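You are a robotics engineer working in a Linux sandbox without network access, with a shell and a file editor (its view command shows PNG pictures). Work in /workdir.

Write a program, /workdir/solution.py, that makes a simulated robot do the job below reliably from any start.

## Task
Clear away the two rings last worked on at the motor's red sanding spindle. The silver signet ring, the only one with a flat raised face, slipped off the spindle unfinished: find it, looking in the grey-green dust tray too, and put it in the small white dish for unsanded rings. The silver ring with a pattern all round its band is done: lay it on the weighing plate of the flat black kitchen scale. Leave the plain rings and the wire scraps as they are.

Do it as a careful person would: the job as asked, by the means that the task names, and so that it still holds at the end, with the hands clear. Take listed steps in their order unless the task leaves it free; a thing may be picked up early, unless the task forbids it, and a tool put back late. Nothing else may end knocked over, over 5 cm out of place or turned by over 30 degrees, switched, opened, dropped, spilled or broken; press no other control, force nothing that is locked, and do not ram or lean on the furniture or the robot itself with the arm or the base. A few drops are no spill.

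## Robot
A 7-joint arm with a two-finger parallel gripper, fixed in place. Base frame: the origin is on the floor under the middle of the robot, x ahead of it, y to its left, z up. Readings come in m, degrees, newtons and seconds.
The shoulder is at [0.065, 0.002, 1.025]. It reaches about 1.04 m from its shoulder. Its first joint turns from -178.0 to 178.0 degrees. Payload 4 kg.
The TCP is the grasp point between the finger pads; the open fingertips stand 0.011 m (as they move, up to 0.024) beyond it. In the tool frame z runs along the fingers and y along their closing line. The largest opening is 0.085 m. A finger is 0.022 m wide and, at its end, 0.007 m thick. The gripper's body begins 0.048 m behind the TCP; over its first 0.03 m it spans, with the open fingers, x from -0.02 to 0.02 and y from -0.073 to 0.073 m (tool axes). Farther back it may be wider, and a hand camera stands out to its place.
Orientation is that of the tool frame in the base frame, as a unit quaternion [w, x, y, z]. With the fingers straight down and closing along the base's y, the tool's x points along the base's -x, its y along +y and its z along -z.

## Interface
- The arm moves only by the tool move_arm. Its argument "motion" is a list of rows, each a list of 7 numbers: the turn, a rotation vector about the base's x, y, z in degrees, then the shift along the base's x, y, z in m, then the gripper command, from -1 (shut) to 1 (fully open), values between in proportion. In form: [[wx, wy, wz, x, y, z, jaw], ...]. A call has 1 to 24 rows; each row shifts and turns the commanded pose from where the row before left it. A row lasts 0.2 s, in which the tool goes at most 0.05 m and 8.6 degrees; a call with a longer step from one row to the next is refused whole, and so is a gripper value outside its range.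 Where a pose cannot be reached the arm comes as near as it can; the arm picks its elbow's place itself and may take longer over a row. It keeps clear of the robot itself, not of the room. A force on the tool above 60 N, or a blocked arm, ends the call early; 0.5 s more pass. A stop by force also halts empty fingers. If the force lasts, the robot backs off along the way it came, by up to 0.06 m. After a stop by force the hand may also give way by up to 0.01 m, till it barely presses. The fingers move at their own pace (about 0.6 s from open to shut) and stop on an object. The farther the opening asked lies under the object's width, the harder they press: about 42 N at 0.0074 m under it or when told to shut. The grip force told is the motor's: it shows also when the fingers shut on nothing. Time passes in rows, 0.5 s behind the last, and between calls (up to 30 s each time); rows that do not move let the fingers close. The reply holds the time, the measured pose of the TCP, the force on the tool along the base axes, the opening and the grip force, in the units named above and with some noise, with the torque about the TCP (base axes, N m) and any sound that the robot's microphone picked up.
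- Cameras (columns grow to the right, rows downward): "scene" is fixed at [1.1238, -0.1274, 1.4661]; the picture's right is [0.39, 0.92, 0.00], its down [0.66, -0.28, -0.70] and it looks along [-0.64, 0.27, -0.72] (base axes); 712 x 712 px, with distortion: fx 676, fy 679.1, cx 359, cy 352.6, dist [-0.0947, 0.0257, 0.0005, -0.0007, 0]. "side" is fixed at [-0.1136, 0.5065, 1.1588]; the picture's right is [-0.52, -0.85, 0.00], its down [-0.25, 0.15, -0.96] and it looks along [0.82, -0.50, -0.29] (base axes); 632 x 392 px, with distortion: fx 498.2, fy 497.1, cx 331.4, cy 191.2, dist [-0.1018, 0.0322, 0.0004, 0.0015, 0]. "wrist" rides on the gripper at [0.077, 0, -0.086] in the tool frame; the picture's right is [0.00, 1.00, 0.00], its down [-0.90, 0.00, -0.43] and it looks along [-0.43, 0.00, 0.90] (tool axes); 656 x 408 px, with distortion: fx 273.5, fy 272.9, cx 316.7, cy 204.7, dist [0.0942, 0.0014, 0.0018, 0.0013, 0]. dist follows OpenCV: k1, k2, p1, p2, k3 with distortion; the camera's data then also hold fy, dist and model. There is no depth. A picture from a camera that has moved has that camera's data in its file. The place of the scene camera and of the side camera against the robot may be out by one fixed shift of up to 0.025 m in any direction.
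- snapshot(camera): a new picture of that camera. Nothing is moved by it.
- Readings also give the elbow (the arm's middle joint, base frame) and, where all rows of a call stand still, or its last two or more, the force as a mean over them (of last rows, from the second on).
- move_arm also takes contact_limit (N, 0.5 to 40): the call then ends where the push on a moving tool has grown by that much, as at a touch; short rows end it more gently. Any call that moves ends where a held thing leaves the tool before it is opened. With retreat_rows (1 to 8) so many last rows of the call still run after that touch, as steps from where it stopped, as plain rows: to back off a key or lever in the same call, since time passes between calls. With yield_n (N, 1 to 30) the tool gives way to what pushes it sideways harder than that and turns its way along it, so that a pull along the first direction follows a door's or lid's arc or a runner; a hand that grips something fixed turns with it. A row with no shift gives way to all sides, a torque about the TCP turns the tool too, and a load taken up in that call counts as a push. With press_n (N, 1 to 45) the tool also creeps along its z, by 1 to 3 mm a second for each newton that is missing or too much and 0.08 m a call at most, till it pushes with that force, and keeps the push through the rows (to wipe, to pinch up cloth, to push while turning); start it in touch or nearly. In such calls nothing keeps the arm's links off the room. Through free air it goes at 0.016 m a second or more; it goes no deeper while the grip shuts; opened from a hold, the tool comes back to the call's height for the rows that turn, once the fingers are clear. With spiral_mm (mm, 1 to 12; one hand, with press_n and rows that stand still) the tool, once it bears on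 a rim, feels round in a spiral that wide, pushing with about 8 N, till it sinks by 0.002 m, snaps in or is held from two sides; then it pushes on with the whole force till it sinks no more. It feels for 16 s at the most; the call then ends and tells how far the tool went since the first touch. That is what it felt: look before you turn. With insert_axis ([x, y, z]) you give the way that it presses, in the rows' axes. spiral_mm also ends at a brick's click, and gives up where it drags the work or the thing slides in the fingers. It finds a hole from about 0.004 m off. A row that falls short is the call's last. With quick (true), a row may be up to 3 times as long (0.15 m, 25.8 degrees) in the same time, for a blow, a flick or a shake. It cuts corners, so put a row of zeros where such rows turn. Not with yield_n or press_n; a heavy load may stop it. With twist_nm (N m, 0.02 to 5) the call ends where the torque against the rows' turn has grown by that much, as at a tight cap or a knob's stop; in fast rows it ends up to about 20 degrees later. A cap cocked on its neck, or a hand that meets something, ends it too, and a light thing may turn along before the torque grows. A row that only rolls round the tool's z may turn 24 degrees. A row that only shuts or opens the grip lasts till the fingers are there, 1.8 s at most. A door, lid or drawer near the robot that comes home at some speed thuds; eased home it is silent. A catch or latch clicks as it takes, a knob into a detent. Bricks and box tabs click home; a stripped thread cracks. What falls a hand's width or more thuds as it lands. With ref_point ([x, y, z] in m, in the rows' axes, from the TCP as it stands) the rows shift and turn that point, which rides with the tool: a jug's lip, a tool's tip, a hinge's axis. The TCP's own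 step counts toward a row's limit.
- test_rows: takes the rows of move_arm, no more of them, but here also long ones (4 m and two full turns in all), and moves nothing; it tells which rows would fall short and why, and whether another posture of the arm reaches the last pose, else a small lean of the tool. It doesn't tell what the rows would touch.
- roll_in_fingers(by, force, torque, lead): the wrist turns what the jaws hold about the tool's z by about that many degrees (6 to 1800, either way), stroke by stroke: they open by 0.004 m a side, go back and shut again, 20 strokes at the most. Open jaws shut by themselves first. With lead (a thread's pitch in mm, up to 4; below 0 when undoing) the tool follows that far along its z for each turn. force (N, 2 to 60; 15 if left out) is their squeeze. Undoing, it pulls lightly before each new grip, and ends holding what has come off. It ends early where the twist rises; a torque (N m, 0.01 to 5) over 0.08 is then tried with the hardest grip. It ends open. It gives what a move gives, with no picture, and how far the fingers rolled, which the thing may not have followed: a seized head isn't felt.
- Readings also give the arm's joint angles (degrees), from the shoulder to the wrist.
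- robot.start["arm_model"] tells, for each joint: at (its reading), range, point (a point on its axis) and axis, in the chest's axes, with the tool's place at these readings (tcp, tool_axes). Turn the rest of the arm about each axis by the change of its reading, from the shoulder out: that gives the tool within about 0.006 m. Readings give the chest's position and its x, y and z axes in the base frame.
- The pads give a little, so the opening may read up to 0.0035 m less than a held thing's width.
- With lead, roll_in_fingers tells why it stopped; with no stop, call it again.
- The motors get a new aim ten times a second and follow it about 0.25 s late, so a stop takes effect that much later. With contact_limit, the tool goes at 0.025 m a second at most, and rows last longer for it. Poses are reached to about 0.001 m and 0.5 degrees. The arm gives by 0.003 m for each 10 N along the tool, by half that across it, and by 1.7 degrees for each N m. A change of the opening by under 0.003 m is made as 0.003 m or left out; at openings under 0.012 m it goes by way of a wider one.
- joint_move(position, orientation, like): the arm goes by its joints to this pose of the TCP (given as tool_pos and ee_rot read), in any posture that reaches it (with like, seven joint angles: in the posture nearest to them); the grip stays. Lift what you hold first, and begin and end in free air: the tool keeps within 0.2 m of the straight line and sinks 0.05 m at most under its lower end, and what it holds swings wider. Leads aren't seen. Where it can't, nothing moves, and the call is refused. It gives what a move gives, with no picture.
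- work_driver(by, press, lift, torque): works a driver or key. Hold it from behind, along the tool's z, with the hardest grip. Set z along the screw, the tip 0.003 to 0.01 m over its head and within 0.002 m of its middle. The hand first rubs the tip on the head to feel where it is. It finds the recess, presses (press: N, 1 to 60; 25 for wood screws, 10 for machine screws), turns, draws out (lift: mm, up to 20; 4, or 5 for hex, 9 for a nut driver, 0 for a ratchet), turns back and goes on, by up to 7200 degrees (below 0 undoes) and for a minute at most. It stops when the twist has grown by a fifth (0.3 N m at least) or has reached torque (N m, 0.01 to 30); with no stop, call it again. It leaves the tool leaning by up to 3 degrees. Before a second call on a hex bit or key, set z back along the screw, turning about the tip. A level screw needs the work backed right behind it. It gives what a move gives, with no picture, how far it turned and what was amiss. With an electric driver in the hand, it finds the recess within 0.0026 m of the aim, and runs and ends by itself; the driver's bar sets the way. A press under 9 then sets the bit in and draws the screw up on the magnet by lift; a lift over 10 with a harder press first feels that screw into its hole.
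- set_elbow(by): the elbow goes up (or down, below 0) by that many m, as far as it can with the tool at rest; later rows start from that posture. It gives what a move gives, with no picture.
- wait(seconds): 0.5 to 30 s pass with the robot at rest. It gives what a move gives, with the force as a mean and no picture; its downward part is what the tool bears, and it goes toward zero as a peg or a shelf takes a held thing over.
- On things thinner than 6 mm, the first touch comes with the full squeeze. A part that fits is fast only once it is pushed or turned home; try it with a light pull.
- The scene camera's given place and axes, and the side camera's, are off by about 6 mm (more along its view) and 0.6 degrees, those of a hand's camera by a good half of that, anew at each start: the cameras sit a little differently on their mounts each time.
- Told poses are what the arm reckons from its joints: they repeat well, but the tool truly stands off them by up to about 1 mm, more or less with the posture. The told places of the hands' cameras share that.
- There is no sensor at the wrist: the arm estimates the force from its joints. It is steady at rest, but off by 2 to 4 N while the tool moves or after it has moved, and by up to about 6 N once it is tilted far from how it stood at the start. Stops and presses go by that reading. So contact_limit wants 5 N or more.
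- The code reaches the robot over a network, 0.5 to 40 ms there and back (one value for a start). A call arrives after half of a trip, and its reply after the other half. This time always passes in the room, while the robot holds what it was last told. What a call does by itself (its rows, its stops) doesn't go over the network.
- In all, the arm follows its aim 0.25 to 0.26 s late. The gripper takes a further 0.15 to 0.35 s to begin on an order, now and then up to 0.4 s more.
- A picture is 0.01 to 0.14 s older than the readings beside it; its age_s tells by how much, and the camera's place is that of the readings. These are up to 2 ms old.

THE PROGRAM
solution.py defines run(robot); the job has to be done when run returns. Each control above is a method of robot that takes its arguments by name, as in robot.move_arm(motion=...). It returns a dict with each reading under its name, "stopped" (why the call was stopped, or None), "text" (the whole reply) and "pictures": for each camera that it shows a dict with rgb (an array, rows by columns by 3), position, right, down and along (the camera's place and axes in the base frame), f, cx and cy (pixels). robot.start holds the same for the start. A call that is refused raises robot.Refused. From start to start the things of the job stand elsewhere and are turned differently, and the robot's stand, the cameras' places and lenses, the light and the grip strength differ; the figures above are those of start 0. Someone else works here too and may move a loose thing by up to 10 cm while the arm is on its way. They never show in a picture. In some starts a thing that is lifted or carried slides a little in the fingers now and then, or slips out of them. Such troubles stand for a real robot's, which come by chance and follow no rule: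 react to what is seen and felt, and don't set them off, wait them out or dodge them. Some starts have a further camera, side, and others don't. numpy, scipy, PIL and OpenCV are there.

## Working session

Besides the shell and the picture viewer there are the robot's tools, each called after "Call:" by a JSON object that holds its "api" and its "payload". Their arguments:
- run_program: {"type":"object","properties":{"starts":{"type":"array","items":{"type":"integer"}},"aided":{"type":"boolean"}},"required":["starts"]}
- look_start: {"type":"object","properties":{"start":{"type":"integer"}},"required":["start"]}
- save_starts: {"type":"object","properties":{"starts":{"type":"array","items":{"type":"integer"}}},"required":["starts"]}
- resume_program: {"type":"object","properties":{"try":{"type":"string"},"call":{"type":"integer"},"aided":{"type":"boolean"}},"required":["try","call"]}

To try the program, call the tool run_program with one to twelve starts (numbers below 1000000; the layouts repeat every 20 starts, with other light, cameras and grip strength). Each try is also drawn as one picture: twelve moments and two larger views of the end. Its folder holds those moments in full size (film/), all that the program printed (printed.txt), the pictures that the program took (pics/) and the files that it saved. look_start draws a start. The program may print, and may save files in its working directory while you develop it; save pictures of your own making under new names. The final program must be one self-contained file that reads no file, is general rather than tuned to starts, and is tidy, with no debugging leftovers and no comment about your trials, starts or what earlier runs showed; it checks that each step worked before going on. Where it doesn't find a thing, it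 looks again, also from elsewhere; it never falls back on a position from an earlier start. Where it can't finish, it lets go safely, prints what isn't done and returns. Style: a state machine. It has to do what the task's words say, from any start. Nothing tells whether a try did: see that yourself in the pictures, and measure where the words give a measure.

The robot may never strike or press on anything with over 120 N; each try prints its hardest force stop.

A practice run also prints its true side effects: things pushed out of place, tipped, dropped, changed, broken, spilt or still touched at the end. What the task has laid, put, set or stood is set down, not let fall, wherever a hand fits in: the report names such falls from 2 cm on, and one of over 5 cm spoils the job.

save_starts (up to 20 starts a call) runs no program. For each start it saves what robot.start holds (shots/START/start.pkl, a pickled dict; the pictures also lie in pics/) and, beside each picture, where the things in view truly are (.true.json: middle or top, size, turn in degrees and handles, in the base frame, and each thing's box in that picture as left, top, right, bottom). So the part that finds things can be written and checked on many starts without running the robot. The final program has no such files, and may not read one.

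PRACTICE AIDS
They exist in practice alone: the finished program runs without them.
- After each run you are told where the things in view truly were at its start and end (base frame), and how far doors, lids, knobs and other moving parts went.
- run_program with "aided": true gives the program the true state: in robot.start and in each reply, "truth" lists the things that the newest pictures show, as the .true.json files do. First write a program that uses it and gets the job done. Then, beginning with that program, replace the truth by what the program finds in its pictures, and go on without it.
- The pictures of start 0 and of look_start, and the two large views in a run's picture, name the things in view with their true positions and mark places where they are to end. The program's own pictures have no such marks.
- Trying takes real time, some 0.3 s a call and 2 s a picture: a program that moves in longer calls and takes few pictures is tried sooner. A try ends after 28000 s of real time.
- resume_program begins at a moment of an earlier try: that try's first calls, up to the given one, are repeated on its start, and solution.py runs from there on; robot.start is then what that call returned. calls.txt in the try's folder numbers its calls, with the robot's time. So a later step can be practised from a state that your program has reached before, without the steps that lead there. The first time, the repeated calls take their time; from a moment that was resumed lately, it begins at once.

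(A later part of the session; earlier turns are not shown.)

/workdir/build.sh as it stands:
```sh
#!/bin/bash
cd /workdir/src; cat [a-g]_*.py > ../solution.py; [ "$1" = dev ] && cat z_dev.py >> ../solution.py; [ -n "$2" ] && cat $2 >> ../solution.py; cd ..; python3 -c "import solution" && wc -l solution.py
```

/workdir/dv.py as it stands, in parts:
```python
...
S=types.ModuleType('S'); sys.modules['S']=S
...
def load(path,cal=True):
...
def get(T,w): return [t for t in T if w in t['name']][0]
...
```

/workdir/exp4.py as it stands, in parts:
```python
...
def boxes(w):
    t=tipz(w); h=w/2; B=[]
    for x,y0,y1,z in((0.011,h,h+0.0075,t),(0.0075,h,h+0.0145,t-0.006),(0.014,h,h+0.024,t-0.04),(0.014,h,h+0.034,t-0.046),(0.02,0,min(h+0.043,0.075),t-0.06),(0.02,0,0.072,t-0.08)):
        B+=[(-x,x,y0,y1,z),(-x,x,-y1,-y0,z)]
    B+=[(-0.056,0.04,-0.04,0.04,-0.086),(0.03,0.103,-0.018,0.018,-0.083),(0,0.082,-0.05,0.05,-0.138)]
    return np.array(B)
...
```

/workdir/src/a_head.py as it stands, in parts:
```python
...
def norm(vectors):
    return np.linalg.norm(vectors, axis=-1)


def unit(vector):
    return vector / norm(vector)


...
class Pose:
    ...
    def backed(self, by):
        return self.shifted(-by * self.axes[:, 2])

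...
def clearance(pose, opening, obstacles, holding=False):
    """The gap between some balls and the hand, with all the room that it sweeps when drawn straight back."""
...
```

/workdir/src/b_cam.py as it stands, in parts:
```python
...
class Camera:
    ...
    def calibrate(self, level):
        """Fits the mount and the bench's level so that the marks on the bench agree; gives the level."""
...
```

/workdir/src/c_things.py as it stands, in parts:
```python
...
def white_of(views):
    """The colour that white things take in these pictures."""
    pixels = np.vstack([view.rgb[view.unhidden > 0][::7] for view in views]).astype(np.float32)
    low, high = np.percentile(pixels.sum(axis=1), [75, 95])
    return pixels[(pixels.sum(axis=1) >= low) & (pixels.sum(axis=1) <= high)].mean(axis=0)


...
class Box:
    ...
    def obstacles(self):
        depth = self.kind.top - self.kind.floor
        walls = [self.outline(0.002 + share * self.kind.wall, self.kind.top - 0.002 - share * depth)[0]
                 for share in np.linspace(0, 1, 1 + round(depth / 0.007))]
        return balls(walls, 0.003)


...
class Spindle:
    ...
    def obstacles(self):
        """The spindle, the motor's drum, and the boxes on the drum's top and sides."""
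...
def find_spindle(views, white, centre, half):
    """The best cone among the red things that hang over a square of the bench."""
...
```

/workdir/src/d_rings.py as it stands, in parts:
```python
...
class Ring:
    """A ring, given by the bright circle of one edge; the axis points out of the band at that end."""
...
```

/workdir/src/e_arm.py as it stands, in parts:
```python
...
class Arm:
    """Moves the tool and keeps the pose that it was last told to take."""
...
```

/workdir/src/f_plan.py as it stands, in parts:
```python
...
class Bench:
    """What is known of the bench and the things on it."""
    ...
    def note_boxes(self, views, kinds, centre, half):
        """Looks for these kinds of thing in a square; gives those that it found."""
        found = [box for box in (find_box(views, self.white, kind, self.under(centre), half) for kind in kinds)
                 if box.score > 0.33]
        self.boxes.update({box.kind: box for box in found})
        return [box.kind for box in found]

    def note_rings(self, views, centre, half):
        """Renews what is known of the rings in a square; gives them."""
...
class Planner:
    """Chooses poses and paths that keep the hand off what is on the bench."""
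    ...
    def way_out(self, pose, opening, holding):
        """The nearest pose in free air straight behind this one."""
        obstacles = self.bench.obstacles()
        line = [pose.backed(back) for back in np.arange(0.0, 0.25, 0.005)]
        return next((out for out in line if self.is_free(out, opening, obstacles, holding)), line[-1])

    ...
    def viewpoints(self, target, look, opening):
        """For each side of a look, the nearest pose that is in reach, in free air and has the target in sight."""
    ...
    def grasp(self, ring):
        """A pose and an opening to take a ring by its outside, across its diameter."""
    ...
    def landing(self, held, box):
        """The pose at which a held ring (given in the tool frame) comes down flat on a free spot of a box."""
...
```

```bash
cd /workdir; cat src/d_rings.py src/e_arm.py src/f_plan.py
```

```text
# ---------------------------------------------------------------- rings

@dataclass(eq=False)
class Ring:
    """A ring, given by the bright circle of one edge; the axis points out of the band at that end."""
    rim: np.ndarray
    axis: np.ndarray
    radius: float
    band: float = 0.012
    lies_flat: bool = False
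    pattern: float = 0.0
    score: float = 0.0

    @property
    def bore(self):
        """The direction of the band's wall; a signet's edge slopes against it."""
        return UP if self.lies_flat else self.axis

    @property
    def middle(self):
        return self.rim - self.band / 2 * self.bore

    def other_end(self):
        return replace(self, rim=self.rim - self.band * self.axis, axis=-self.axis)

    def circle(self, count=48):
        return self.rim + self.radius * spokes(self.axis, count)

    def obstacles(self):
        return balls([self.circle(24) - depth * self.bore for depth in (0.001, self.band / 2, self.band)], 0.0015)


def ridges(view, target):
    """Thin bright lines of a picture, of the breadth that a ring's edge has near the target."""
    scale = view.pixels_per_metre(target)
    fine, coarse = (cv2.GaussianBlur(view.log_grey, (0, 0), max(least, size * scale))
                    for least, size in ((0.7, 0.0005), (1.7, 0.0014)))
    step_level = cv2.medianBlur(view.grey, 2 * max(3, round(0.003 * scale)) + 1)
    over_step = fine - np.log(step_level.astype(np.float32) + 12)
    return np.tanh(np.minimum(fine - coarse, over_step + 0.02) / 0.08)


def ring_axes(tilts):
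    """Directions about 13 degrees apart, at these tilts from upright."""
    return [np.cos(tilt) * UP + np.sin(tilt) * spoke for tilt in np.radians(tilts)
            for spoke in spokes(UP, max(1, round(25 * np.sin(tilt))))]


def fit_ring(views, images, guess):
    """Moves a circle to where it lies best on the bright lines of all views."""
    sideways = spokes(guess.axis, 4)[:2]

    def nudged(by):
        return replace(guess, rim=guess.rim + 0.001 * by[:3], axis=unit(guess.axis + by[3:5] @ sideways / 11),
                       radius=np.clip(guess.radius + 0.001 * by[5], 0.009, 0.0123))

    ring = nudged(polish(lambda by: merged(views, images, nudged(by).circle(), len(views)).mean(), 6, 0.6)[0])
    return replace(ring, score=ring_score(views, ring), pattern=wall_pattern(views, ring))


def rim_strength(view, ring):
    """How clearly a view shows the ring's edge, bright round a darker hole."""
    pixels = view.project(ring.circle())
    outward = (np.roll(pixels, -1, axis=0) - np.roll(pixels, 1, axis=0))[:, ::-1] * [1, -1]
    outward *= np.sign(np.sum(outward * (pixels - pixels.mean(axis=0)))) / (norm(outward)[:, None] + 1e-9)
    outward *= max(2.0, 0.0019 * view.pixels_per_metre(ring.rim))
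    lines = np.array([pixels - outward, pixels, pixels + outward], np.float32)
    seen = cv2.remap(view.unhidden, lines, None, cv2.INTER_NEAREST).min(axis=0) > 0
    if seen.mean() < 0.6:
        return 0.0
    inside, rim, outside = cv2.remap(view.smooth, lines, None, cv2.INTER_LINEAR)[:, seen]
    contrast = np.minimum(rim - inside, rim - outside + 0.3 * (rim - inside))
    return np.tanh(contrast / 0.1).mean() * ramp(unit(view.place - ring.rim) @ ring.axis, 0.15, 0.45)


def ring_score(views, ring):
    """The mean strength in the clearer views; a ring on edge shows each end to some of them only."""
    strengths = [max(rim_strength(view, ring), rim_strength(view, ring.other_end())) for view in views]
    return np.mean(np.sort(strengths)[-max(2, len(views) - 1):])


def wall_pattern(views, ring):
    """How much light and dark alternate round the outside of the band."""
    contrasts = []
    for view in views:
        sight = unit(view.place - ring.rim)
        facing = sight - (sight @ ring.axis) * ring.axis
        if norm(facing) < 0.35:
            continue
        angles = np.radians(np.linspace(-50, 50, 41))[:, None]
        outward = np.cos(angles) * unit(facing) + np.sin(angles) * np.cross(ring.axis, unit(facing))
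        depths = np.linspace(0.0025, 0.0065, 5)[:, None, None]
        wall, seen = view.sample(view.log_grey, ring.rim + (ring.radius + 0.0006) * outward - depths * ring.axis)
        if seen.all():
            contrasts.append(np.abs(wall - ndimage.gaussian_filter1d(wall, 3, axis=1, mode="nearest")).mean())
    return np.median(contrasts) if contrasts else 0.0


def circle_guesses(room, evidence, tilts, layers, most):
    """Slides circles of these tilts through some layers of a millimetre grid; gives the best places."""
    edge = 12
    size = room.shape[1] - 2 * edge
    shapes = list(itertools.product(ring_axes(tilts), (0.0099, 0.0112)))
    best, found = np.zeros((size, size), np.int16), np.zeros((size, size, 2), int)
    for index, (axis, radius) in enumerate(shapes):
        offsets = np.round(1000 * radius * spokes(axis, 32)).astype(int)
        low, high = max(layers[0], offsets[:, 2].max() + 1), layers[1]
        sums = np.zeros((high - low, size, size), np.int16)
        for x, y, z in offsets + [edge, edge, 0]:
            sums += evidence[low + z:high + z, x:x + size, y:y + size]
        better = sums.max(axis=0) > best
        best[better] = sums[:, better].max(axis=0)
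        found[better] = np.c_[np.full(better.sum(), index), low + sums[:, better].argmax(axis=0)]
    peaks = np.argwhere((best == ndimage.maximum_filter(best, 9)) & (best > 32 * 15))
    return [Ring(room[found[x, y, 1], x + edge, y + edge], *shapes[found[x, y, 0]])
            for x, y in sorted(peaks, key=lambda peak: -best[tuple(peak)])[:most]]


def find_rings(views, centre, half, expected=()):
    """The rings that lie, lean or stand in a square of the bench; expected ones need less proof."""
    images = [ridges(view, centre) for view in views]
    room = np.array([level_grid(centre, half + 0.012, 0.001, centre[2] + 0.001 * k) for k in range(-1, 48)])
    evidence = np.round(100 * merged(views, images, room, len(views))).astype(np.int16)
    guesses = (circle_guesses(room, evidence, (0, 13), (7, 20), 14)
               + circle_guesses(room, evidence, (0, 13), (20, 36), 5)
               + circle_guesses(room, evidence, (26, 39, 52, 65, 78, 90), (7, 34), 12))
    fits = [(fit_ring(views, images, guess), 0.35 if guess in expected else 0.45) for guess in [*guesses, *expected]]
    rings = []
    for ring, needed in sorted(fits, key=lambda fit: -fit[0].score):
        if ring.score > needed and not any(norm(ring.middle - other.middle) < 0.009 for other in rings):
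            rings.append(ring)
    return rings


def shift_of(view, ring):
    """How far a ring lies from its noted place in one view; None if it is not there."""
    if ring.axis @ (view.place - ring.rim) < 0:
        ring = ring.other_end()
    image = ridges(view, ring.rim)
    by, _ = polish(lambda x: merged([view], [image], ring.circle() + 0.001 * np.r_[x, 0], 1).mean(), 2, 0.8)
    shift = 0.001 * np.r_[by, 0]
    return shift if rim_strength(view, replace(ring, rim=ring.rim + shift)) > 0.45 else None


def signet_doubt(ring, close):
    """How unlike the signet a ring is: that is large and smooth, and widens toward its face, so its edge slopes."""
    doubts = [(0.0115 - ring.radius) / 0.00012, close * (ring.pattern - 0.03) / 0.012]
    if ring.lies_flat:
        doubts += [abs(ring.band - 0.0117) / 0.0009, (10 - tilt_of(ring.axis)) / 1.3]
    return norm(np.maximum(doubts, 0))


def patterned_doubt(ring, close):
    """How unlike the patterned ring a ring is: that is large, evenly wide, and light and dark all round."""
    doubts = [(0.0114 - ring.radius) / 0.00012, close * (0.075 - ring.pattern) / (0.025 if ring.lies_flat else 0.012)]
    if ring.lies_flat:
        doubts += [abs(ring.band - 0.0134) / 0.0008, (tilt_of(ring.axis) - 4) / 2]
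    return norm(np.maximum(doubts, 0))


# ---------------------------------------------------------------- the arm

class Trouble(Exception):
    """A step did not go as planned."""


class Arm:
    """Moves the tool and keeps the pose that it was last told to take."""
    TCP_TO_WRIST = 0.31
    WRIST_REACH = (0.27, 0.715)
    YAW_RANGE = 140

    def __init__(self, robot):
        self.robot = robot
        self.reading = robot.start
        self.chest = np.array(robot.start["chest position"])
        self.opening = robot.start["grip_width"]
        self.pose = self.measured_pose()

    @property
    def width(self):
        return self.reading["grip_width"]

    @property
    def tool_axes(self):
        return Rotation.from_quat(np.roll(self.reading["ee_rot"], -1)).as_matrix()

    def measured_pose(self):
        at, axes = np.array(self.reading["tool_pos"]), self.tool_axes
        lean = Rotation.align_vectors([axes[:, 2]], [-UP])[0].as_rotvec(degrees=True)
        yaw = bearing(turn(-lean) @ axes[:, 0])
        return Pose(at, bearing(at) + wrap(yaw - bearing(at)), lean)

    def reaches(self, pose):
        wrist = pose.backed(self.TCP_TO_WRIST).at - self.chest
        stretch = norm(wrist - 0.06 * heading(bearing(wrist)))
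        return (self.WRIST_REACH[0] < stretch < self.WRIST_REACH[1]
                and abs(pose.yaw - bearing(pose.at)) <= self.YAW_RANGE)

    def swing_to(self, pose):
        """Goes by the joints into the working posture, with the elbow up."""
        quaternion = np.roll(Rotation.from_matrix(pose.axes).as_quat(), 1)
        self.reading = self.robot.joint_move(position=pose.at.tolist(), orientation=quaternion.tolist(),
                                             like=[float(bearing(pose.at)), 20, 0, 85, 0, 70, 0])
        self.pose = self.measured_pose()
        if self.reading["stopped"]:
            raise Trouble(self.reading["stopped"])

    def try_move(self, waypoints, pace=0.045, **options):
        """Goes through the waypoints in straight lines; tells whether it got to the last one."""
        poses = [self.pose]
        for waypoint in waypoints:
            poses += poses[-1].steps_to(waypoint, pace, 8.0)
        poses.append(poses[-1])
        jaw = float(np.clip(2 * self.opening / FULLY_OPEN - 1, -1, 1))
        rows = [Rotation.from_matrix(b.axes @ a.axes.T).as_rotvec(degrees=True).tolist()
                + (b.at - a.at).tolist() + [jaw] for a, b in zip(poses, poses[1:])]
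        for first in range(0, len(rows), 24):
            self.reading = self.robot.move_arm(motion=rows[first:first + 24], **options)
            self.pose = poses[min(first + 24, len(rows))]
            if (self.reading["stopped"] or any("out of reach" in key for key in self.reading)
                    or norm(self.pose.at - self.reading["tool_pos"]) > 0.008):
                self.pose = self.measured_pose()
                return False
        return True

    def move(self, waypoints, **options):
        if not self.try_move(waypoints, **options):
            raise Trouble(self.reading["stopped"] or "the arm fell short")

    def grip(self, opening):
        self.opening = opening
        self.move([self.pose, self.pose])


# ---------------------------------------------------------------- the bench, and ways over it

@dataclass(frozen=True)
class Look:
    """A way to look at a square of the bench from several sides."""
    half: float
    height: float
    slant: float
    pitch: float
    sides: tuple


WIDE = Look(0.12, 0.25, 18, 0, (-120, -40, 40, 120))
ASLANT = Look(0.11, 0.21, 34, -5, (-135, -80, -25, 30, 85, 135))
CLOSE = Look(0.07, 0.15, 38, -10, (-100, -35, 30, 95))


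class Bench:
    """What is known of the bench and the things on it."""

    def __init__(self, level):
        self.level = level
        self.white = self.spindle = None
        self.boxes = {}
        self.rings = []

    def under(self, point):
        return np.array([point[0], point[1], self.level])

    def floor(self, point):
        return self.level + max([box.kind.floor for box in self.boxes.values() if box.covers(point)], default=0)

    def obstacles(self, but=None):
        things = [self.spindle, *self.boxes.values(), *self.rings]
        return np.vstack([np.zeros((0, 4))] + [thing.obstacles() for thing in things if thing and thing is not but])

    def note_boxes(self, views, kinds, centre, half):
        """Looks for these kinds of thing in a square; gives those that it found."""
        found = [box for box in (find_box(views, self.white, kind, self.under(centre), half) for kind in kinds)
                 if box.score > 0.33]
        self.boxes.update({box.kind: box for box in found})
        return [box.kind for box in found]

    def note_rings(self, views, centre, half):
        """Renews what is known of the rings in a square; gives them."""
        within = [ring for ring in self.rings if np.abs(ring.rim - centre)[:2].max() < half]
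        found = find_rings(views, self.under(centre), half, within)
        for ring in found:
            band = ring.rim[2] - self.floor(ring.rim)
            ring.lies_flat = tilt_of(ring.axis) < 21 and 0.005 < band < 0.0165
            ring.band = band if ring.lies_flat else Ring.band
        self.rings = found + [ring for ring in self.rings if ring not in within
                              and all(norm(ring.middle - new.middle) > 0.009 for new in found)]
        return found


class Planner:
    """Chooses poses and paths that keep the hand off what is on the bench."""
    MARGIN = 0.012
    HEADROOM = 0.033

    def __init__(self, arm, camera, bench):
        self.arm, self.camera, self.bench = arm, camera, bench
        self.failed = []

    def is_free(self, pose, opening, obstacles, holding):
        return (underside(pose, opening, holding) > self.bench.level + self.HEADROOM
                and clearance(pose, opening, obstacles, holding) > self.MARGIN)

    def way_out(self, pose, opening, holding):
        """The nearest pose in free air straight behind this one."""
        obstacles = self.bench.obstacles()
        line = [pose.backed(back) for back in np.arange(0.0, 0.25, 0.005)]
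        return next((out for out in line if self.is_free(out, opening, obstacles, holding)), line[-1])

    def path(self, goal, openings, holding):
        """Waypoints to the goal: the lowest arch over all that stands under the straight line."""
        obstacles = self.bench.obstacles()
        line = [self.arm.pose] + self.arm.pose.steps_to(goal, 0.012, 6)
        for index, pose in enumerate(line):
            while not all(self.is_free(pose, opening, obstacles, holding) for opening in openings):
                pose = line[index] = pose.shifted(0.004 * UP)
        heights, corners = np.array([pose.at[2] for pose in line]), [0]
        while corners[-1] < len(line) - 1:
            ahead = heights[corners[-1]:]
            slopes = (ahead[1:] - ahead[0]) / np.arange(1, len(ahead))
            corners.append(corners[-1] + 1 + np.flatnonzero(slopes > slopes.max() - 1e-6)[-1])
        return [line[index] for index in corners]

    def viewpoints(self, target, look, opening):
        """For each side of a look, the nearest pose that is in reach, in free air and has the target in sight."""
        obstacles = self.bench.obstacles()
        tall = obstacles[obstacles[:, 2] > target[2] + 0.022]
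        changes = sorted(itertools.product((0, -15, 15, -30, 30), (0, 0.02, 0.04, 0.07, 0.1), (0, 10, 20, 30)),
                         key=lambda change: abs(change[0]) / 15 + change[1] / 0.02 + change[2] / 10)
        poses = []
        for side in look.sides:
            usable = []
            for swerve, rise, lean in changes:
                yaw, outward = bearing(target) + side + swerve, lean * heading(bearing(target) - 90)
                eye = turn(outward) @ (UP + np.tan(np.radians(look.slant)) * heading(yaw)) * (look.height + rise)
                pose = Pose(target + eye, yaw, look.pitch * heading(yaw - 90) + outward)
                pose = pose.shifted(-pose.axes @ self.camera.mount)
                if self.arm.reaches(pose) and self.is_free(pose, opening, obstacles, False):
                    usable.append(pose)
                    if look is not CLOSE or sight_gap(target, target + eye, tall) > 0.008:
                        usable = [pose]
                        break
            poses += usable[:1]
        return sorted(poses, key=lambda pose: pose.yaw, reverse=bool(self.arm.pose.yaw > bearing(self.arm.pose.at)))

    def stances(self, point):
        """Yaws and pitches of the hand at a point, with the fingers closing along a level line."""
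        for swerve, pitch in itertools.product(range(-135, 136, 5), range(-40, 41, 10)):
            yield Pose.pitched(point, bearing(point) + swerve, pitch)

    def penalty(self, pose):
        """The cost of a leaning or wound-up wrist, and of a pose like one that has failed."""
        repeats = sum(norm(pose.at - old.at) < 0.025 and abs(wrap(2 * (pose.yaw - old.yaw))) < 60 for old in self.failed)
        return 0.05 * norm(pose.lean) + 0.005 * abs(pose.yaw - bearing(pose.at)) + 6 * repeats

    def best_of(self, options, obstacles, holding):
        """Of some (cost, pose, opening), the one that is cheapest once each millimetre of missing room is added."""
        best, least = None, np.inf
        for cost, pose, opening in sorted(options, key=lambda option: option[0]):
            if cost >= least:
                break
            if self.arm.reaches(pose) and self.arm.reaches(pose.backed(0.06)):
                gap = 1000 * clearance(pose, opening, obstacles, holding)
                cost += max(0, 8 - gap) + 3 * max(0, 2.5 - gap)
                if gap > -1 and cost < least:
                    best, least = (pose, opening), cost
        if best is None:
            raise Trouble("there is no room for the hand")
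        return best

    def grasp(self, ring):
        """A pose and an opening to take a ring by its outside, across its diameter."""
        obstacles = self.bench.obstacles(but=ring)
        floor = self.bench.floor(ring.middle)
        wall = ring.middle + np.linspace(-0.5, 0.5, 21)[:, None] * ring.band * ring.bore
        options = []
        for stance in self.stances(ring.middle):
            across, closing, along = stance.axes.T
            if abs(closing @ ring.bore) > 0.12:
                continue
            askew = np.degrees(np.arccos(min(1.0, abs(along @ ring.bore))))
            for slide in (0, -0.005, 0.005):
                pose = stance.shifted(slide * across - (fingertip(0) - 0.007) * along)
                pose = pose.backed(max(0, floor + 0.003 - underside(pose, 0)) / -along[2])
                x, _, z = ((wall - pose.at) @ stance.axes).T
                pinched = np.mean((np.abs(x) < 0.0095) & (z < fingertip(0)))
                cost = self.penalty(pose) + 300 * abs(slide) + 8 * max(0, 0.7 - pinched) + 0.3 * max(0, askew - 25)
                if pinched > 0.35:
                    options += [(cost, pose, 0.036), (cost + 1.2, pose, 0.032)]
        return self.best_of(options, obstacles[apart(obstacles[:, :3], ring.middle) < 0.35], False)

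    def landing(self, held, box):
        """The pose at which a held ring (given in the tool frame) comes down flat on a free spot of a box."""
        obstacles = self.bench.obstacles()
        obstacles = obstacles[apart(obstacles[:, :3], box.middle) < 0.35]
        spots = level_grid(box.bed_middle, 0.036, 0.006, box.bed_middle[2]).reshape(-1, 3)
        room = np.minimum(apart(spots[:, None], obstacles[:, :3]).min(axis=1), 0.032)
        options = []
        for index in np.argsort(0.15 * apart(spots, box.bed_middle) - room)[:4]:
            for stance in self.stances(spots[index]):
                tilt = tilt_of(stance.axes @ held.bore)
                foot = held.band / 2 * np.cos(np.radians(tilt)) + held.radius * np.sin(np.radians(tilt))
                pose = stance.shifted(foot * UP - stance.axes @ held.middle)
                pose = pose.shifted(max(0, spots[index, 2] - underside(pose, 0)) * UP)
                cost = (self.penalty(pose) + 0.2 * tilt + 0.005 * abs(pose.yaw - self.arm.pose.yaw)
                        + 30 * apart(spots[index], box.bed_middle))
                options.append((cost, pose, 0.034))
        return self.best_of(options, obstacles, True)[0]
```

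```bash
cd /workdir; cat src/g_job.py src/z_dev.py dv.py mont.py; ls runs runs/009_*
```

```text
# ---------------------------------------------------------------- the job

class State(Enum):
    READY = auto()
    SURVEY = auto()
    NEXT_RING = auto()
    CHECK_GOAL = auto()
    SEARCH = auto()
    EXAMINE = auto()
    GRASP = auto()
    CARRY = auto()
    FIND_GOAL = auto()
    SET_DOWN = auto()
    RECOVER = auto()
    GIVE_UP = auto()
    LEAVE = auto()
    END = auto()


@dataclass
class Errand:
    """One ring that has to go to one place."""
    name: str
    doubt: Callable
    goal: Kind
    done: bool = False
    handled: bool = False
    given_up: bool = False
    troubles: int = 0
    laid_at: np.ndarray = None
    squares: list = None
    other_rings: list = field(default_factory=list)


# Rounds of pictures over the work area: x, y, height above the chest, yaw, pitch.
SURVEYS = (((0.56, -0.12, 0.08, -10, 10), (0.56, 0.08, 0.03, -80, 15), (0.64, 0.10, 0.07, 0, 25),
            (0.48, 0.22, 0.05, -20, 5), (0.52, 0.22, 0.03, 80, 20), (0.56, 0.36, 0.06, 0, 20),
            (0.44, 0.44, 0.07, 10, 15)),
           ((0.30, 0.55, 0.10, 60, 20), (0.58, 0.40, 0.08, 35, 35), (0.70, 0.05, 0.08, 5, 35),
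            (0.58, -0.35, 0.08, -30, 30), (0.35, -0.45, 0.10, -50, 20), (0.42, -0.10, 0.10, -70, 5),
            (0.42, 0.15, 0.10, 70, 5)))
MOST_TROUBLES = 10
MOST_STEPS = 300
SURE, WORTH_A_LOOK = 3.0, 4.5


class Job:
    """The state machine; each state is a method that gives the next state."""

    def __init__(self, robot):
        self.robot = robot
        self.arm = Arm(robot)
        self.camera = Camera(self.arm)
        self.bench = Bench(self.arm.chest[2] - 0.3)
        self.planner = Planner(self.arm, self.camera, self.bench)
        signet = Errand("signet ring", signet_doubt, WHITE_DISH)
        patterned = Errand("patterned ring", patterned_doubt, SCALE)
        self.errands = (signet, patterned)
        self.agenda = [signet, patterned, signet]  # the first goal is checked once more at the end
        self.errand = None
        self.target = self.held = self.taken_from = self.landing = None
        self.check_at_hover = True

    def run(self):
        state = State.READY
        for step in range(MOST_STEPS):
            try:
                state = getattr(self, state.name.lower())()
            except (Trouble, self.robot.Refused) as trouble:
                print(f"{state.name.lower()}: {trouble}")
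                state = self.after_trouble(state)
            if state is State.END:
                break
            if step == MOST_STEPS - 10:
                self.agenda, state = [], State.GIVE_UP
        for errand in self.errands:
            print(f"{'done' if errand.done else 'NOT done'}: the {errand.name} to the {errand.goal.name}")

    def after_trouble(self, state):
        if state is State.LEAVE:
            return State.END
        if state is State.GIVE_UP:
            return State.NEXT_RING
        if self.errand is None:
            return State.LEAVE
        self.errand.troubles += 1
        return State.RECOVER if self.errand.troubles < MOST_TROUBLES else State.GIVE_UP

    # ------------------------------------------------------------ shared moves

    @property
    def holding(self):
        return self.held is not None and self.arm.width > 0.006

    def travel(self, goal, opening=None):
        """Goes to a pose in free air; an empty hand takes the opening once it has room for that."""
        opening = self.arm.opening if opening is None else opening
        widths = {self.arm.width} if self.holding else {self.arm.opening, opening}
        path = self.planner.path(goal, widths, self.holding)
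        if opening != self.arm.opening:
            self.arm.move(path[:1])
            self.arm.grip(opening)
        self.arm.move(path, pace=0.03 if self.holding else 0.045)

    def draw_back(self):
        self.arm.move([self.planner.way_out(self.arm.pose, self.arm.width, self.holding)], pace=0.015)

    def look(self, point, look):
        """Looks at a square from several sides; gives the rings in it and the kinds of thing that it found."""
        opening = self.arm.opening if self.holding else FULLY_OPEN
        target = self.bench.under(point)
        target[2] = self.bench.floor(point) + 0.008
        views = []
        for pose in self.planner.viewpoints(target, look, self.arm.width if self.holding else FULLY_OPEN):
            self.travel(pose, opening)
            views.append(self.camera.shoot())
        if len(views) < 2:
            return [], []
        if len(self.camera.views) < 20:
            self.bench.level = self.camera.calibrate(self.bench.level)
            self.bench.spindle = fit_spindle(self.camera.views, self.bench.white, self.bench.spindle)
        near = [kind for kind, box in self.bench.boxes.items() if apart(box.middle, point) < 0.2]
        kinds = self.bench.note_boxes(views, near, point, 0.2)
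        return self.bench.note_rings(views, point, look.half), kinds

    def plan_search(self, centre, first=()):
        """Lists the squares to search, from a centre outward and then once more at a slant."""
        centre = self.bench.under(centre)
        spots = [centre + 0.17 * np.array([i, j, 0]) for i in range(-2, 3) for j in range(-2, 3)]
        motor = self.bench.spindle.obstacles()
        spots = sorted((spot for spot in spots if 0.3 < apart(spot, self.arm.chest) < 0.95
                        and apart(motor[motor[:, 3] > 0.03, :3], spot).min() > 0.04), key=lambda spot: apart(spot, centre))
        self.errand.squares = [*first] + [(spot, look) for group in (spots[:1], spots[1:9], spots[9:])
                                          for look in (WIDE, ASLANT) for spot in group]

    def candidates(self, rings, close, limit):
        """The rings that may be the wanted one, the likeliest first."""
        rings = [ring for ring in rings if self.errand.doubt(ring, close) < limit
                 and all(norm(ring.middle - other) > 0.004 for other in self.errand.other_rings)]
        return sorted(rings, key=lambda ring: self.errand.doubt(ring, close))

    def lower_until_touch(self, pose):
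        """Feels down to a little beyond a pose; gives how far above it the touch came, or None."""
        if (self.arm.try_move([pose.backed(0.008)], contact_limit=6)
                and self.arm.try_move([pose.backed(-0.008)], pace=0.002, contact_limit=6)):
            return None
        if not self.holding:
            raise Trouble("the ring slipped out")
        return self.arm.pose.at[2] - pose.at[2] if self.arm.reading["stopped"] else None

    def let_go(self):
        ring = Ring(self.arm.pose.at + self.arm.pose.axes @ self.held.middle + self.held.band / 2 * UP, UP,
                    self.held.radius, self.held.band, lies_flat=True)
        self.held = None
        self.arm.grip(max(self.arm.width, 0.024) + 0.01)
        self.draw_back()
        return ring

    # ------------------------------------------------------------ states

    def ready(self):
        self.arm.opening = FULLY_OPEN
        self.arm.move([self.arm.pose.shifted(max(0, self.arm.chest[2] + 0.09 - self.arm.pose.at[2]) * UP)])
        self.arm.swing_to(self.survey_poses(SURVEYS[0])[0])
        return State.SURVEY

    def survey_poses(self, entries):
        return [Pose.pitched([x, y, self.arm.chest[2] + z], yaw, pitch) for x, y, z, yaw, pitch in entries]

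    def survey(self):
        """Finds the bench, the spindle, the tray, the dishes and the scale from high up."""
        bench, views, missing = self.bench, [], KINDS
        for entries, half in zip(SURVEYS, (0.45, 0.7)):
            poses = self.survey_poses(entries)
            for pose in poses:
                self.travel(pose, FULLY_OPEN)
                views.append(self.camera.shoot())
            centre = np.mean([pose.at for pose in poses], axis=0) + 0.08 * heading(0)
            if bench.spindle is None:
                try:
                    bench.level, bench.white = self.camera.calibrate(bench.level), white_of(views)
                except Trouble as trouble:
                    print(f"survey: {trouble}")
                    continue
                spindle = find_spindle(views, bench.white, bench.under(centre), half)
                bench.spindle = spindle if spindle.score > 0.35 else None
            found = bench.note_boxes(views, missing, centre, half)
            missing = [kind for kind in missing if kind not in found]
            if bench.spindle and set(missing) <= {BLUE_DISH}:
                break
        if bench.spindle is None or TRAY not in bench.boxes:
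            raise Trouble("the spindle or its tray was not found")
        return State.CHECK_GOAL if self.errand else State.NEXT_RING

    def next_ring(self):
        self.agenda = [errand for errand in self.agenda if not errand.given_up]
        if not self.agenda:
            return State.LEAVE
        self.errand = self.agenda.pop(0)
        self.planner.failed = []
        return State.CHECK_GOAL

    def check_goal(self):
        """Looks at the goal: for a free spot before the ring is fetched, and for the ring afterwards."""
        errand = self.errand
        if errand.goal not in self.bench.boxes:
            raise Trouble(f"the {errand.goal.name} was not found")
        centre = self.bench.boxes[errand.goal].bed_middle
        rings, kinds = self.look(centre, CLOSE)
        if errand.goal not in kinds:
            del self.bench.boxes[errand.goal]
            return State.CHECK_GOAL
        box = self.bench.boxes[errand.goal]
        if apart(box.bed_middle, centre) > 0.02:
            return State.CHECK_GOAL
        if errand.handled:
            laid = [ring for ring in self.candidates(rings, True, 2 * SURE)
                    if errand.laid_at is not None and apart(ring.middle, errand.laid_at) < 0.012]
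            errand.done = any(ring.lies_flat and box.beds(ring.middle)
                              for ring in laid + self.candidates(rings, True, SURE))
            if errand.done:
                return State.NEXT_RING
            self.plan_search(centre if errand.laid_at is None else errand.laid_at)
            errand.laid_at = None
            raise Trouble(f"the {errand.name} does not lie flat at its goal")
        if errand.squares is None:
            spindle = self.bench.spindle
            self.plan_search(self.bench.boxes[TRAY].middle if errand.goal is WHITE_DISH
                             else spindle.tip - 0.05 * spindle.axis)
        return State.SEARCH

    def search(self):
        """Picks a known ring that is worth a close look, or else searches the next square."""
        suspects = self.candidates(self.bench.rings, False, WORTH_A_LOOK)
        squares = self.errand.squares
        if suspects and (self.errand.doubt(suspects[0], False) < SURE or not squares or squares[0][1] is ASLANT):
            self.target = suspects[0]
            return State.EXAMINE
        if not squares:
            print(f"search: the {self.errand.name} was not found")
            return State.GIVE_UP
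        self.look(*squares.pop(0))
        return State.SEARCH

    def examine(self):
        """Looks closely at the suspect and its neighbours, to be sure which ring it is."""
        errand, centre = self.errand, self.target.middle
        rings, _ = self.look(centre, CLOSE)
        matches = self.candidates(rings, True, SURE)
        if not matches:
            errand.other_rings += [centre] + [ring.middle for ring in rings if apart(ring.middle, centre) < 0.01]
            if all(apart(ring.middle, centre) > 0.01 for ring in rings):
                self.plan_search(centre)
            return State.SEARCH
        self.target = matches[0]
        moved = apart(self.target.middle, centre)
        self.check_at_hover |= moved > 0.003
        if moved > 0.025:
            return State.EXAMINE
        box = self.bench.boxes.get(errand.goal)
        if errand.handled and box and self.target.lies_flat and box.beds(self.target.middle):
            errand.laid_at = self.target.middle
            return State.CHECK_GOAL
        return State.GRASP

    def grasp(self):
        arm, ring = self.arm, self.target
        pose, opening = self.planner.grasp(ring)
        hover = pose.backed(0.04)
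        self.planner.failed.append(pose)
        self.travel(self.planner.way_out(hover, opening, False), opening)
        arm.move([hover], contact_limit=8)
        if self.check_at_hover:
            shift = shift_of(self.camera.shoot(), ring)
            if shift is None or norm(shift) > 0.003:
                self.planner.failed.pop()
                self.check_at_hover = False
                raise Trouble(f"the {self.errand.name} does not show where it was")
            pose, ring = pose.shifted(shift / 2), replace(ring, rim=ring.rim + shift / 2)
        self.check_at_hover = True
        if not arm.try_move([pose.backed(0.015), pose], pace=0.004, contact_limit=8):
            if norm(arm.pose.at - pose.at) > 0.003:
                raise Trouble("the fingers met something on the way down")
            arm.move([arm.pose.backed(0.002)])
        arm.grip(0.0)
        if not 0.018 < arm.width < 0.029:
            arm.grip(opening)
            raise Trouble("the fingers did not close on the ring")
        self.planner.failed.pop()
        self.bench.rings.remove(self.target)
        self.errand.other_rings = [other.middle for other in self.bench.rings]
        self.errand.handled, self.errand.laid_at, self.taken_from = True, None, arm.pose
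        bore = unit(ring.bore @ arm.pose.axes * [1, 0, 1])
        middle = (ring.middle - arm.pose.at) @ arm.pose.axes * [1, 0, 1]
        self.held = Ring(middle + ring.band / 2 * bore, bore, ring.radius, ring.band)
        self.draw_back()
        return State.CARRY

    def carry(self):
        """Takes the ring, low over the bench, to just above its goal, and makes sure that the goal is still there."""
        box = self.bench.boxes[self.errand.goal]
        self.landing = self.planner.landing(self.held, box)
        self.planner.failed.append(self.landing)
        self.travel(self.planner.way_out(self.landing.backed(0.03), 0.034, True))
        self.planner.failed.pop()
        if not self.holding:
            raise Trouble("the ring slipped out")
        seen = fit_box([self.camera.shoot()], self.bench.white, box, least_seen=0.25)
        if self.check_at_hover and (seen.score < 0.25 or apart(seen.middle, box.middle) > 0.008):
            self.check_at_hover = False
            raise Trouble(f"the {box.kind.name} does not show where it was")
        self.check_at_hover = True
        return State.SET_DOWN

    def find_goal(self):
        """With the ring in the hand, finds the goal anew, and what lies in it."""
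        goal = self.errand.goal
        for look in (WIDE, ASLANT):
            _, kinds = self.look(self.bench.boxes[goal].bed_middle, look)
            if goal in kinds:
                return State.CARRY
        raise Trouble(f"the {goal.name} was not found")

    def set_down(self):
        early = self.lower_until_touch(self.landing)
        if early is None or early > 0.007 + 0.002 * len(self.planner.failed):
            self.planner.failed.append(self.landing)
            raise Trouble(f"the floor of the {self.errand.goal.name} was not felt where it should be")
        ring = self.let_go()
        self.errand.laid_at = ring.middle
        self.bench.rings.append(ring)
        return State.CHECK_GOAL

    def recover(self):
        """Gets the hand into free air and takes the errand up where it stands."""
        if self.held is not None and not self.holding:
            place = self.arm.pose.at + self.arm.pose.axes @ self.held.middle
            self.held = None
            self.plan_search(place, first=[(place, CLOSE)])
        self.draw_back()
        if self.holding:
            return State.FIND_GOAL
        if self.errand.goal not in self.bench.boxes:
            return State.SURVEY
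        return State.CHECK_GOAL if self.errand.squares is None else State.SEARCH

    def give_up(self):
        """Ends an errand that cannot be done; a ring in the hand goes back to where it was taken."""
        self.errand.given_up = True
        self.draw_back()
        if self.holding:
            self.travel(self.planner.way_out(self.taken_from, 0.034, True))
            self.lower_until_touch(self.taken_from)
            self.bench.rings.append(self.let_go())
        self.held = None
        return State.NEXT_RING

    def leave(self):
        """Leaves the hand empty and well above the bench."""
        if self.holding:
            self.arm.try_move([self.arm.pose.shifted((self.bench.level + 0.015 - self.arm.pose.at[2]) * UP)],
                              contact_limit=6)
            self.let_go()
        self.travel(self.survey_poses(SURVEYS[0])[3], FULLY_OPEN)
        return State.END


def run(robot):
    Job(robot).run()


import pickle, time as _t
_LOG=[]; _J=[None]; _TAG=['']
def _note(*a):
    with open('notes.txt','a') as f: print(*a,file=f)
def _r(r): return 'sc%.2f %s r%.2f b%.1f t%.0f p%.0f %s sd%.1f pd%.1f'%(r.score,np.round(r.middle,4),r.radius*1e3,r.band*1e3,tilt_of(r.axis),r.pattern*1e3,'flat' if r.lies_flat else 'STEEP',signet_doubt(r,True),patterned_doubt(r,True))
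def _wrap(cls,name,after=None,before=None):
    f=getattr(cls,name) if cls else globals()[name]
    def g(*a,**k):
        if before: before(*a,**k)
        o=f(*a,**k)
        if after: after(o,*a,**k)
        return o
    setattr(cls,name,g) if cls else globals().__setitem__(name,g)
for _s in State:
    if _s is not State.END:
        def _b(self,_n=_s.name):
            _TAG[0]='%s%d'%(_n,len(_LOG)); _note('==',_n,self.errand and self.errand.name,'t',self.arm.reading['time_s'],'cpu %.0f'%_t.process_time(),'pic',len(_LOG))
        _wrap(Job,_s.name.lower(),before=_b)
_wrap(Bench,'note_rings',lambda o,s,v,c,h:[_note('  rings at',np.round(c,3),h,len(v),'level %.4f'%s.level)]+[_note('    ',_r(r)) for r in o])
_wrap(None,'find_box',lambda o,*a:_note('  box',o.kind.name,'%.2f'%o.score,np.round(o.middle,3),round(o.yaw)))
_wrap(None,'fit_box',lambda o,*a,**k:k and _note('  hoverbox %.2f'%o.score,np.round(o.middle,3)))
_wrap(None,'shift_of',lambda o,*a:_note('  shift',o if o is None else np.round(o*1e3,1)))
_wrap(Planner,'best_of',lambda o,s,op,ob,h:_note('  plan',np.round(o[0].at,4),'yaw %.0f pitch %.0f'%(o[0].yaw,o[0].lean@heading(o[0].yaw-90)),o[1],'gap %.1f'%(1e3*clearance(o[0],o[1],ob,h))))
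_wrap(Arm,'try_move',lambda o,s,w,**k:(not o or k.get('contact_limit') or s.opening==0) and _note('  move',o,k,s.reading['tool_pos'],s.reading['stopped'],'w',s.width,s.reading['contact_force'],s.reading['joint angles'] if not o else ''))
_wrap(Job,'lower_until_touch',lambda o,*a:_note('  early',o))
class _Robot:
    def __init__(s,r): s._r=r
    def __getattr__(s,n): return getattr(s._r,n)
    def snapshot(s,**k):
        r=s._r.snapshot(**k); _LOG.append(dict(tag=_TAG[0],pic=r['pictures']['wrist'],truth=r.get('truth'),state={k:v for k,v in _J[0].arm.reading.items() if k not in('pictures','truth')})); return r
def run(robot):
    _J[0]=j=Job(_Robot(robot))
    try: j.run()
    finally:
        pickle.dump(_LOG,open('log.pkl','wb')); np.save('cal.npy',np.r_[j.camera.error,j.bench.level])
import pickle,glob,sys,time,types,os
import numpy as np,cv2
from mont import montage
SRC=[f for f in sorted(glob.glob('/workdir/src/[a-y]_*.py'))]
S=types.ModuleType('S'); sys.modules['S']=S
exec(compile(''.join(open(f).read() for f in SRC),'S','exec'),S.__dict__)
from scipy.spatial.transform import Rotation as Rot
RUNS=sorted(glob.glob('/workdir/runs/00[78]_*'))
def tool(st): return Rot.from_quat(np.roll(st['ee_rot'],-1)).as_matrix()
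def load(path,cal=True):
    L=pickle.load(open(path+'/log.pkl','rb'))
    cam=S.Camera.__new__(S.Camera); l=L[0]
    cam.mount=tool(l['state']).T@(l['pic']['position']-l['state']['tool_pos']); cam.error=np.zeros(6); level=0.76
    if cal and os.path.exists(path+'/cal.npy'):
        x=np.load(path+'/cal.npy'); cam.error=x[:6]; level=x[6]
    V=[]
    for l in L:
        v=S.View(l['pic'],l['state']['tool_pos'],tool(l['state']),l['state']['grip_width'],cam.mount); v.correct(cam.error); v.tag=l['tag']; v.truth=l['truth']; V.append(v)
    cam.views=V
    T={}
    for l in L:
        for t in l['truth'] or []:
            t['c']=np.array(t.get('centre',t.get('top'))); T[t['name'],tuple(np.round(t['c']/0.008)) if 'plain' in t['name'] or 'wire' in t['name'] else 0]=t
    return cam,V,level,list(T.values())
def get(T,w): return [t for t in T if w in t['name']][0]
def get_exact(T,w): return [t for t in T if w==t['name']][0]
import sys,pickle,cv2,numpy as np
def montage(ims,cols,path):
    h=max(i.shape[0] for i in ims); w=max(i.shape[1] for i in ims)
    ims=[cv2.copyMakeBorder(i,0,h-i.shape[0],0,w-i.shape[1],cv2.BORDER_CONSTANT) for i in ims]
    while len(ims)%cols: ims.append(np.zeros_like(ims[0]))
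    cv2.imwrite(path,np.vstack([np.hstack(ims[k:k+cols]) for k in range(0,len(ims),cols)]))
if __name__=='__main__':
    L=pickle.load(open(sys.argv[1]+'/log.pkl','rb'))
    ims=[l['pic']['rgb'][:,:,::-1].copy() for l in L if l['pic']['rgb'].shape[1]==656]
    montage(ims,3,'v/m.png')
runs:
002_start0
003_start0
003_start1
004_start2
004_start3
004_start4
004_start5
004_start6
004_start7
005_start4
006_start10
006_start13
006_start15
006_start17
006_start18
006_start19
006_start22
006_start41
006_start8
006_start9
007_start0
007_start3
008_start101
008_start102
008_start104
008_start105
008_start106
008_start107
008_start111
008_start112
008_start114
008_start116
009_start200
009_start201

runs/009_start200:
cal.npy
calls.txt
film
film.png
log.pkl
notes.txt
pics
printed.txt
solution.py

runs/009_start201:
cal.npy
calls.txt
film
film.png
log.pkl
notes.txt
pics
printed.txt
solution.py
```

```bash
cd /workdir; sed -i 's/return balls(walls, 0.003)/return balls(np.vstack(walls), 0.003)/' src/c_things.py; cat runs/009_start200/notes.txt; cat > t_plan.py <<'EOF'
from dv import *
import time
path=sys.argv[1]
cam,V,level,T=load(path,cal=False)
L=pickle.load(open(path+'/log.pkl','rb'))
class R: 
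    start=dict(L[0]['state']); start['chest position']=[0,0,1.025]
arm=S.Arm(R); cam.arm=arm
b=S.Bench(0.76); 
sv=[v for v in V if v.tag.startswith('S')]
b.level=cam.calibrate(0.75); b.white=S.white_of(sv)
c=np.array([0.62,0.18,b.level])
b.spindle=S.find_spindle(sv,b.white,c,0.45); print(b.spindle)
print(b.note_boxes(sv,S.KINDS,c,0.45))
P=S.Planner(arm,cam,b)
print(len(b.obstacles()))
for tag,name,d in (('C_signet','signet',S.signet_doubt),('C_patt','patt',S.patterned_doubt),('C_dish',None,None)):
    vs=[v for v in V if v.tag==tag]
    cc=get(T,name)['c'] if name else b.boxes[S.WHITE_DISH].middle
    t=time.time(); rings=b.note_rings(vs,cc,0.07); print(tag,len(rings),time.time()-t)
    for look in (S.CLOSE,S.WIDE,S.ASLANT):
        t=time.time(); ps=P.viewpoints(np.r_[cc[:2],b.level+0.008],look,0.085); print(' vp',time.time()-t,[(np.round(p.at,2).tolist(),round(p.yaw),round(S.norm(p.lean))) for p in ps])
    if name:
        r=min(rings,key=lambda r:d(r,True)); t=time.time(); p,o=P.grasp(r); print(' grasp',time.time()-t,np.round(p.at,4),p.yaw,p.lean,o,S.clearance(p,o,b.obstacles(but=r)))
        t=time.time(); w=P.path(P.way_out(p.backed(0.04),o,False),{o,0.085},False); print(' path',time.time()-t,[np.round(q.at,3) for q in w])
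        bore = S.unit(r.bore @ p.axes * [1, 0, 1]); middle = (r.middle - p.at) @ p.axes * [1, 0, 1]
        held = S.Ring(middle + r.band / 2 * bore, bore, r.radius, r.band)
        t=time.time(); q=P.landing(held,b.boxes[S.WHITE_DISH if name=='signet' else S.SCALE]); print(' land',time.time()-t,np.round(q.at,4),q.yaw,q.lean)
EOF
python3 t_plan.py runs/008_start112
```

```text
== READY None t 0.0 cpu 1 pic 0
== SURVEY None t 8.8 cpu 1 pic 0
  box white dish 0.86 [0.805 0.074 0.762] 173
  box blue dish 0.85 [ 0.763 -0.067  0.762] 85
  box kitchen scale 0.61 [ 0.542 -0.061  0.762] 355
  box dust tray 0.68 [0.578 0.426 0.762] 3
== NEXT_RING None t 26.4 cpu 12 pic 7
== CHECK_GOAL signet ring t 26.4 cpu 12 pic 7
Spindle(tip=array([0.41077043, 0.31320965, 0.84686923]), axis=array([0.00863504, 0.99996272, 0.        ]), score=np.float64(0.6695778369903564))
[Kind(name='white dish', length=0.125, width=0.1, top=0.018, floor=0.003, wall=0.008, colour=<function whiteness at 0x7f5f870ea5c0>, coloured_insets=(0.004, 0.012, 0.025), bed=(0, 0.05, 0.038)), Kind(name='blue dish', length=0.125, width=0.1, top=0.018, floor=0.003, wall=0.008, colour=<function blueness at 0x7f5f870ea7a0>, coloured_insets=(0.004, 0.012, 0.025), bed=(0.0, 0.0, 0.0)), Kind(name='kitchen scale', length=0.22, width=0.17, top=0.0172, floor=0.0172, wall=0.0, colour=<function blackness at 0x7f5f870ea660>, coloured_insets=(0.006, 0.04, 0.06), bed=(0.018, 0.055, 0.052)), Kind(name='dust tray', length=0.207, width=0.163, top=0.044, floor=0.003, wall=0.018, colour=<function greenness at 0x7f5f870ea700>, coloured_insets=(0.004, 0.009), bed=(0.0, 0.0, 0.0))]
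2115
C_signet 1 2.103074073791504
 vp 0.03357744216918945 [([0.5, 0.35, 0.85], -63, 10), ([0.51, 0.37, 0.85], 2, 10), ([0.5, 0.39, 0.85], 67, 10), ([0.42, 0.45, 0.95], 132, 10)]
 vp 0.0071871280670166016 [([0.49, 0.37, 0.93], -83, 0), ([0.49, 0.37, 0.93], -3, 0), ([0.49, 0.37, 0.93], 77, 0), ([0.48, 0.37, 0.93], 157, 0)]
 vp 0.008721351623535156 [([0.48, 0.31, 0.9], -98, 5), ([0.53, 0.33, 0.9], -43, 5), ([0.54, 0.38, 0.9], 12, 5), ([0.51, 0.42, 0.9], 67, 5), ([0.44, 0.4, 0.9], 122, 11), ([0.43, 0.38, 0.9], 172, 5)]
 grasp 0.1396164894104004 [0.4886 0.3714 0.7913] 27.23938606602075 [ 0. -0.  0.] 0.036 0.009885628603756906
 path 0.03413534164428711 [array([0.44 , 0.44 , 1.095]), array([0.489, 0.371, 0.831])]
 land 0.22061967849731445 [0.7009 0.0305 0.7913] 2.4914311310198873 [ 0. -0.  0.]
C_patt 5 2.3535385131835938
 vp 0.00921630859375 [([0.43, 0.23, 0.85], -69, 10), ([0.45, 0.25, 0.85], -4, 10), ([0.42, 0.27, 0.85], 61, 5), ([0.4, 0.27, 0.85], 126, 10)]
 vp 0.008013486862182617 [([0.42, 0.25, 0.93], -89, 0), ([0.42, 0.25, 0.93], -9, 0), ([0.42, 0.25, 0.93], 71, 0), ([0.42, 0.25, 0.93], 151, 0)]
 vp 0.009486675262451172 [([0.41, 0.19, 0.9], -104, 5), ([0.46, 0.21, 0.9], -49, 5), ([0.48, 0.26, 0.9], 6, 5), ([0.45, 0.3, 0.9], 61, 5), ([0.39, 0.3, 0.9], 116, 5), ([0.36, 0.26, 0.9], 166, 5)]
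 grasp 0.3636326789855957 [0.4185 0.2517 0.7898] -49.10984627028839 [ 7.55965975  6.54610911 -0.        ] 0.036 0.007480139639595854
 path 0.08004927635192871 [array([0.44 , 0.44 , 1.095]), array([0.423, 0.246, 0.829])]
 land 0.23607468605041504 [ 0.4578 -0.1104  0.807 ] -13.553685484314595 [ 2.34356361  9.72150758 -0.        ]
C_dish 2 2.4466378688812256
 vp 0.008719921112060547 [([0.7, 0.0, 0.85], -98, 10), ([0.71, 0.02, 0.85], -33, 6), ([0.71, 0.04, 0.85], 32, 5), ([0.7, 0.06, 0.85], 97, 10)]
 vp 0.007767915725708008 [([0.7, 0.03, 0.93], -118, 0), ([0.7, 0.03, 0.93], -38, 0), ([0.7, 0.03, 0.93], 42, 0), ([0.7, 0.03, 0.93], 122, 0)]
 vp 0.009422779083251953 [([0.66, -0.01, 0.9], -133, 5), ([0.71, -0.02, 0.9], -78, 5), ([0.73, 0.01, 0.91], -23, 6), ([0.72, 0.06, 0.91], 32, 6), ([0.7, 0.09, 0.9], 87, 5), ([0.66, 0.07, 0.9], 137, 5)]
```

```bash
cd /workdir; ./build.sh dev
```

```text
1351 solution.py
```

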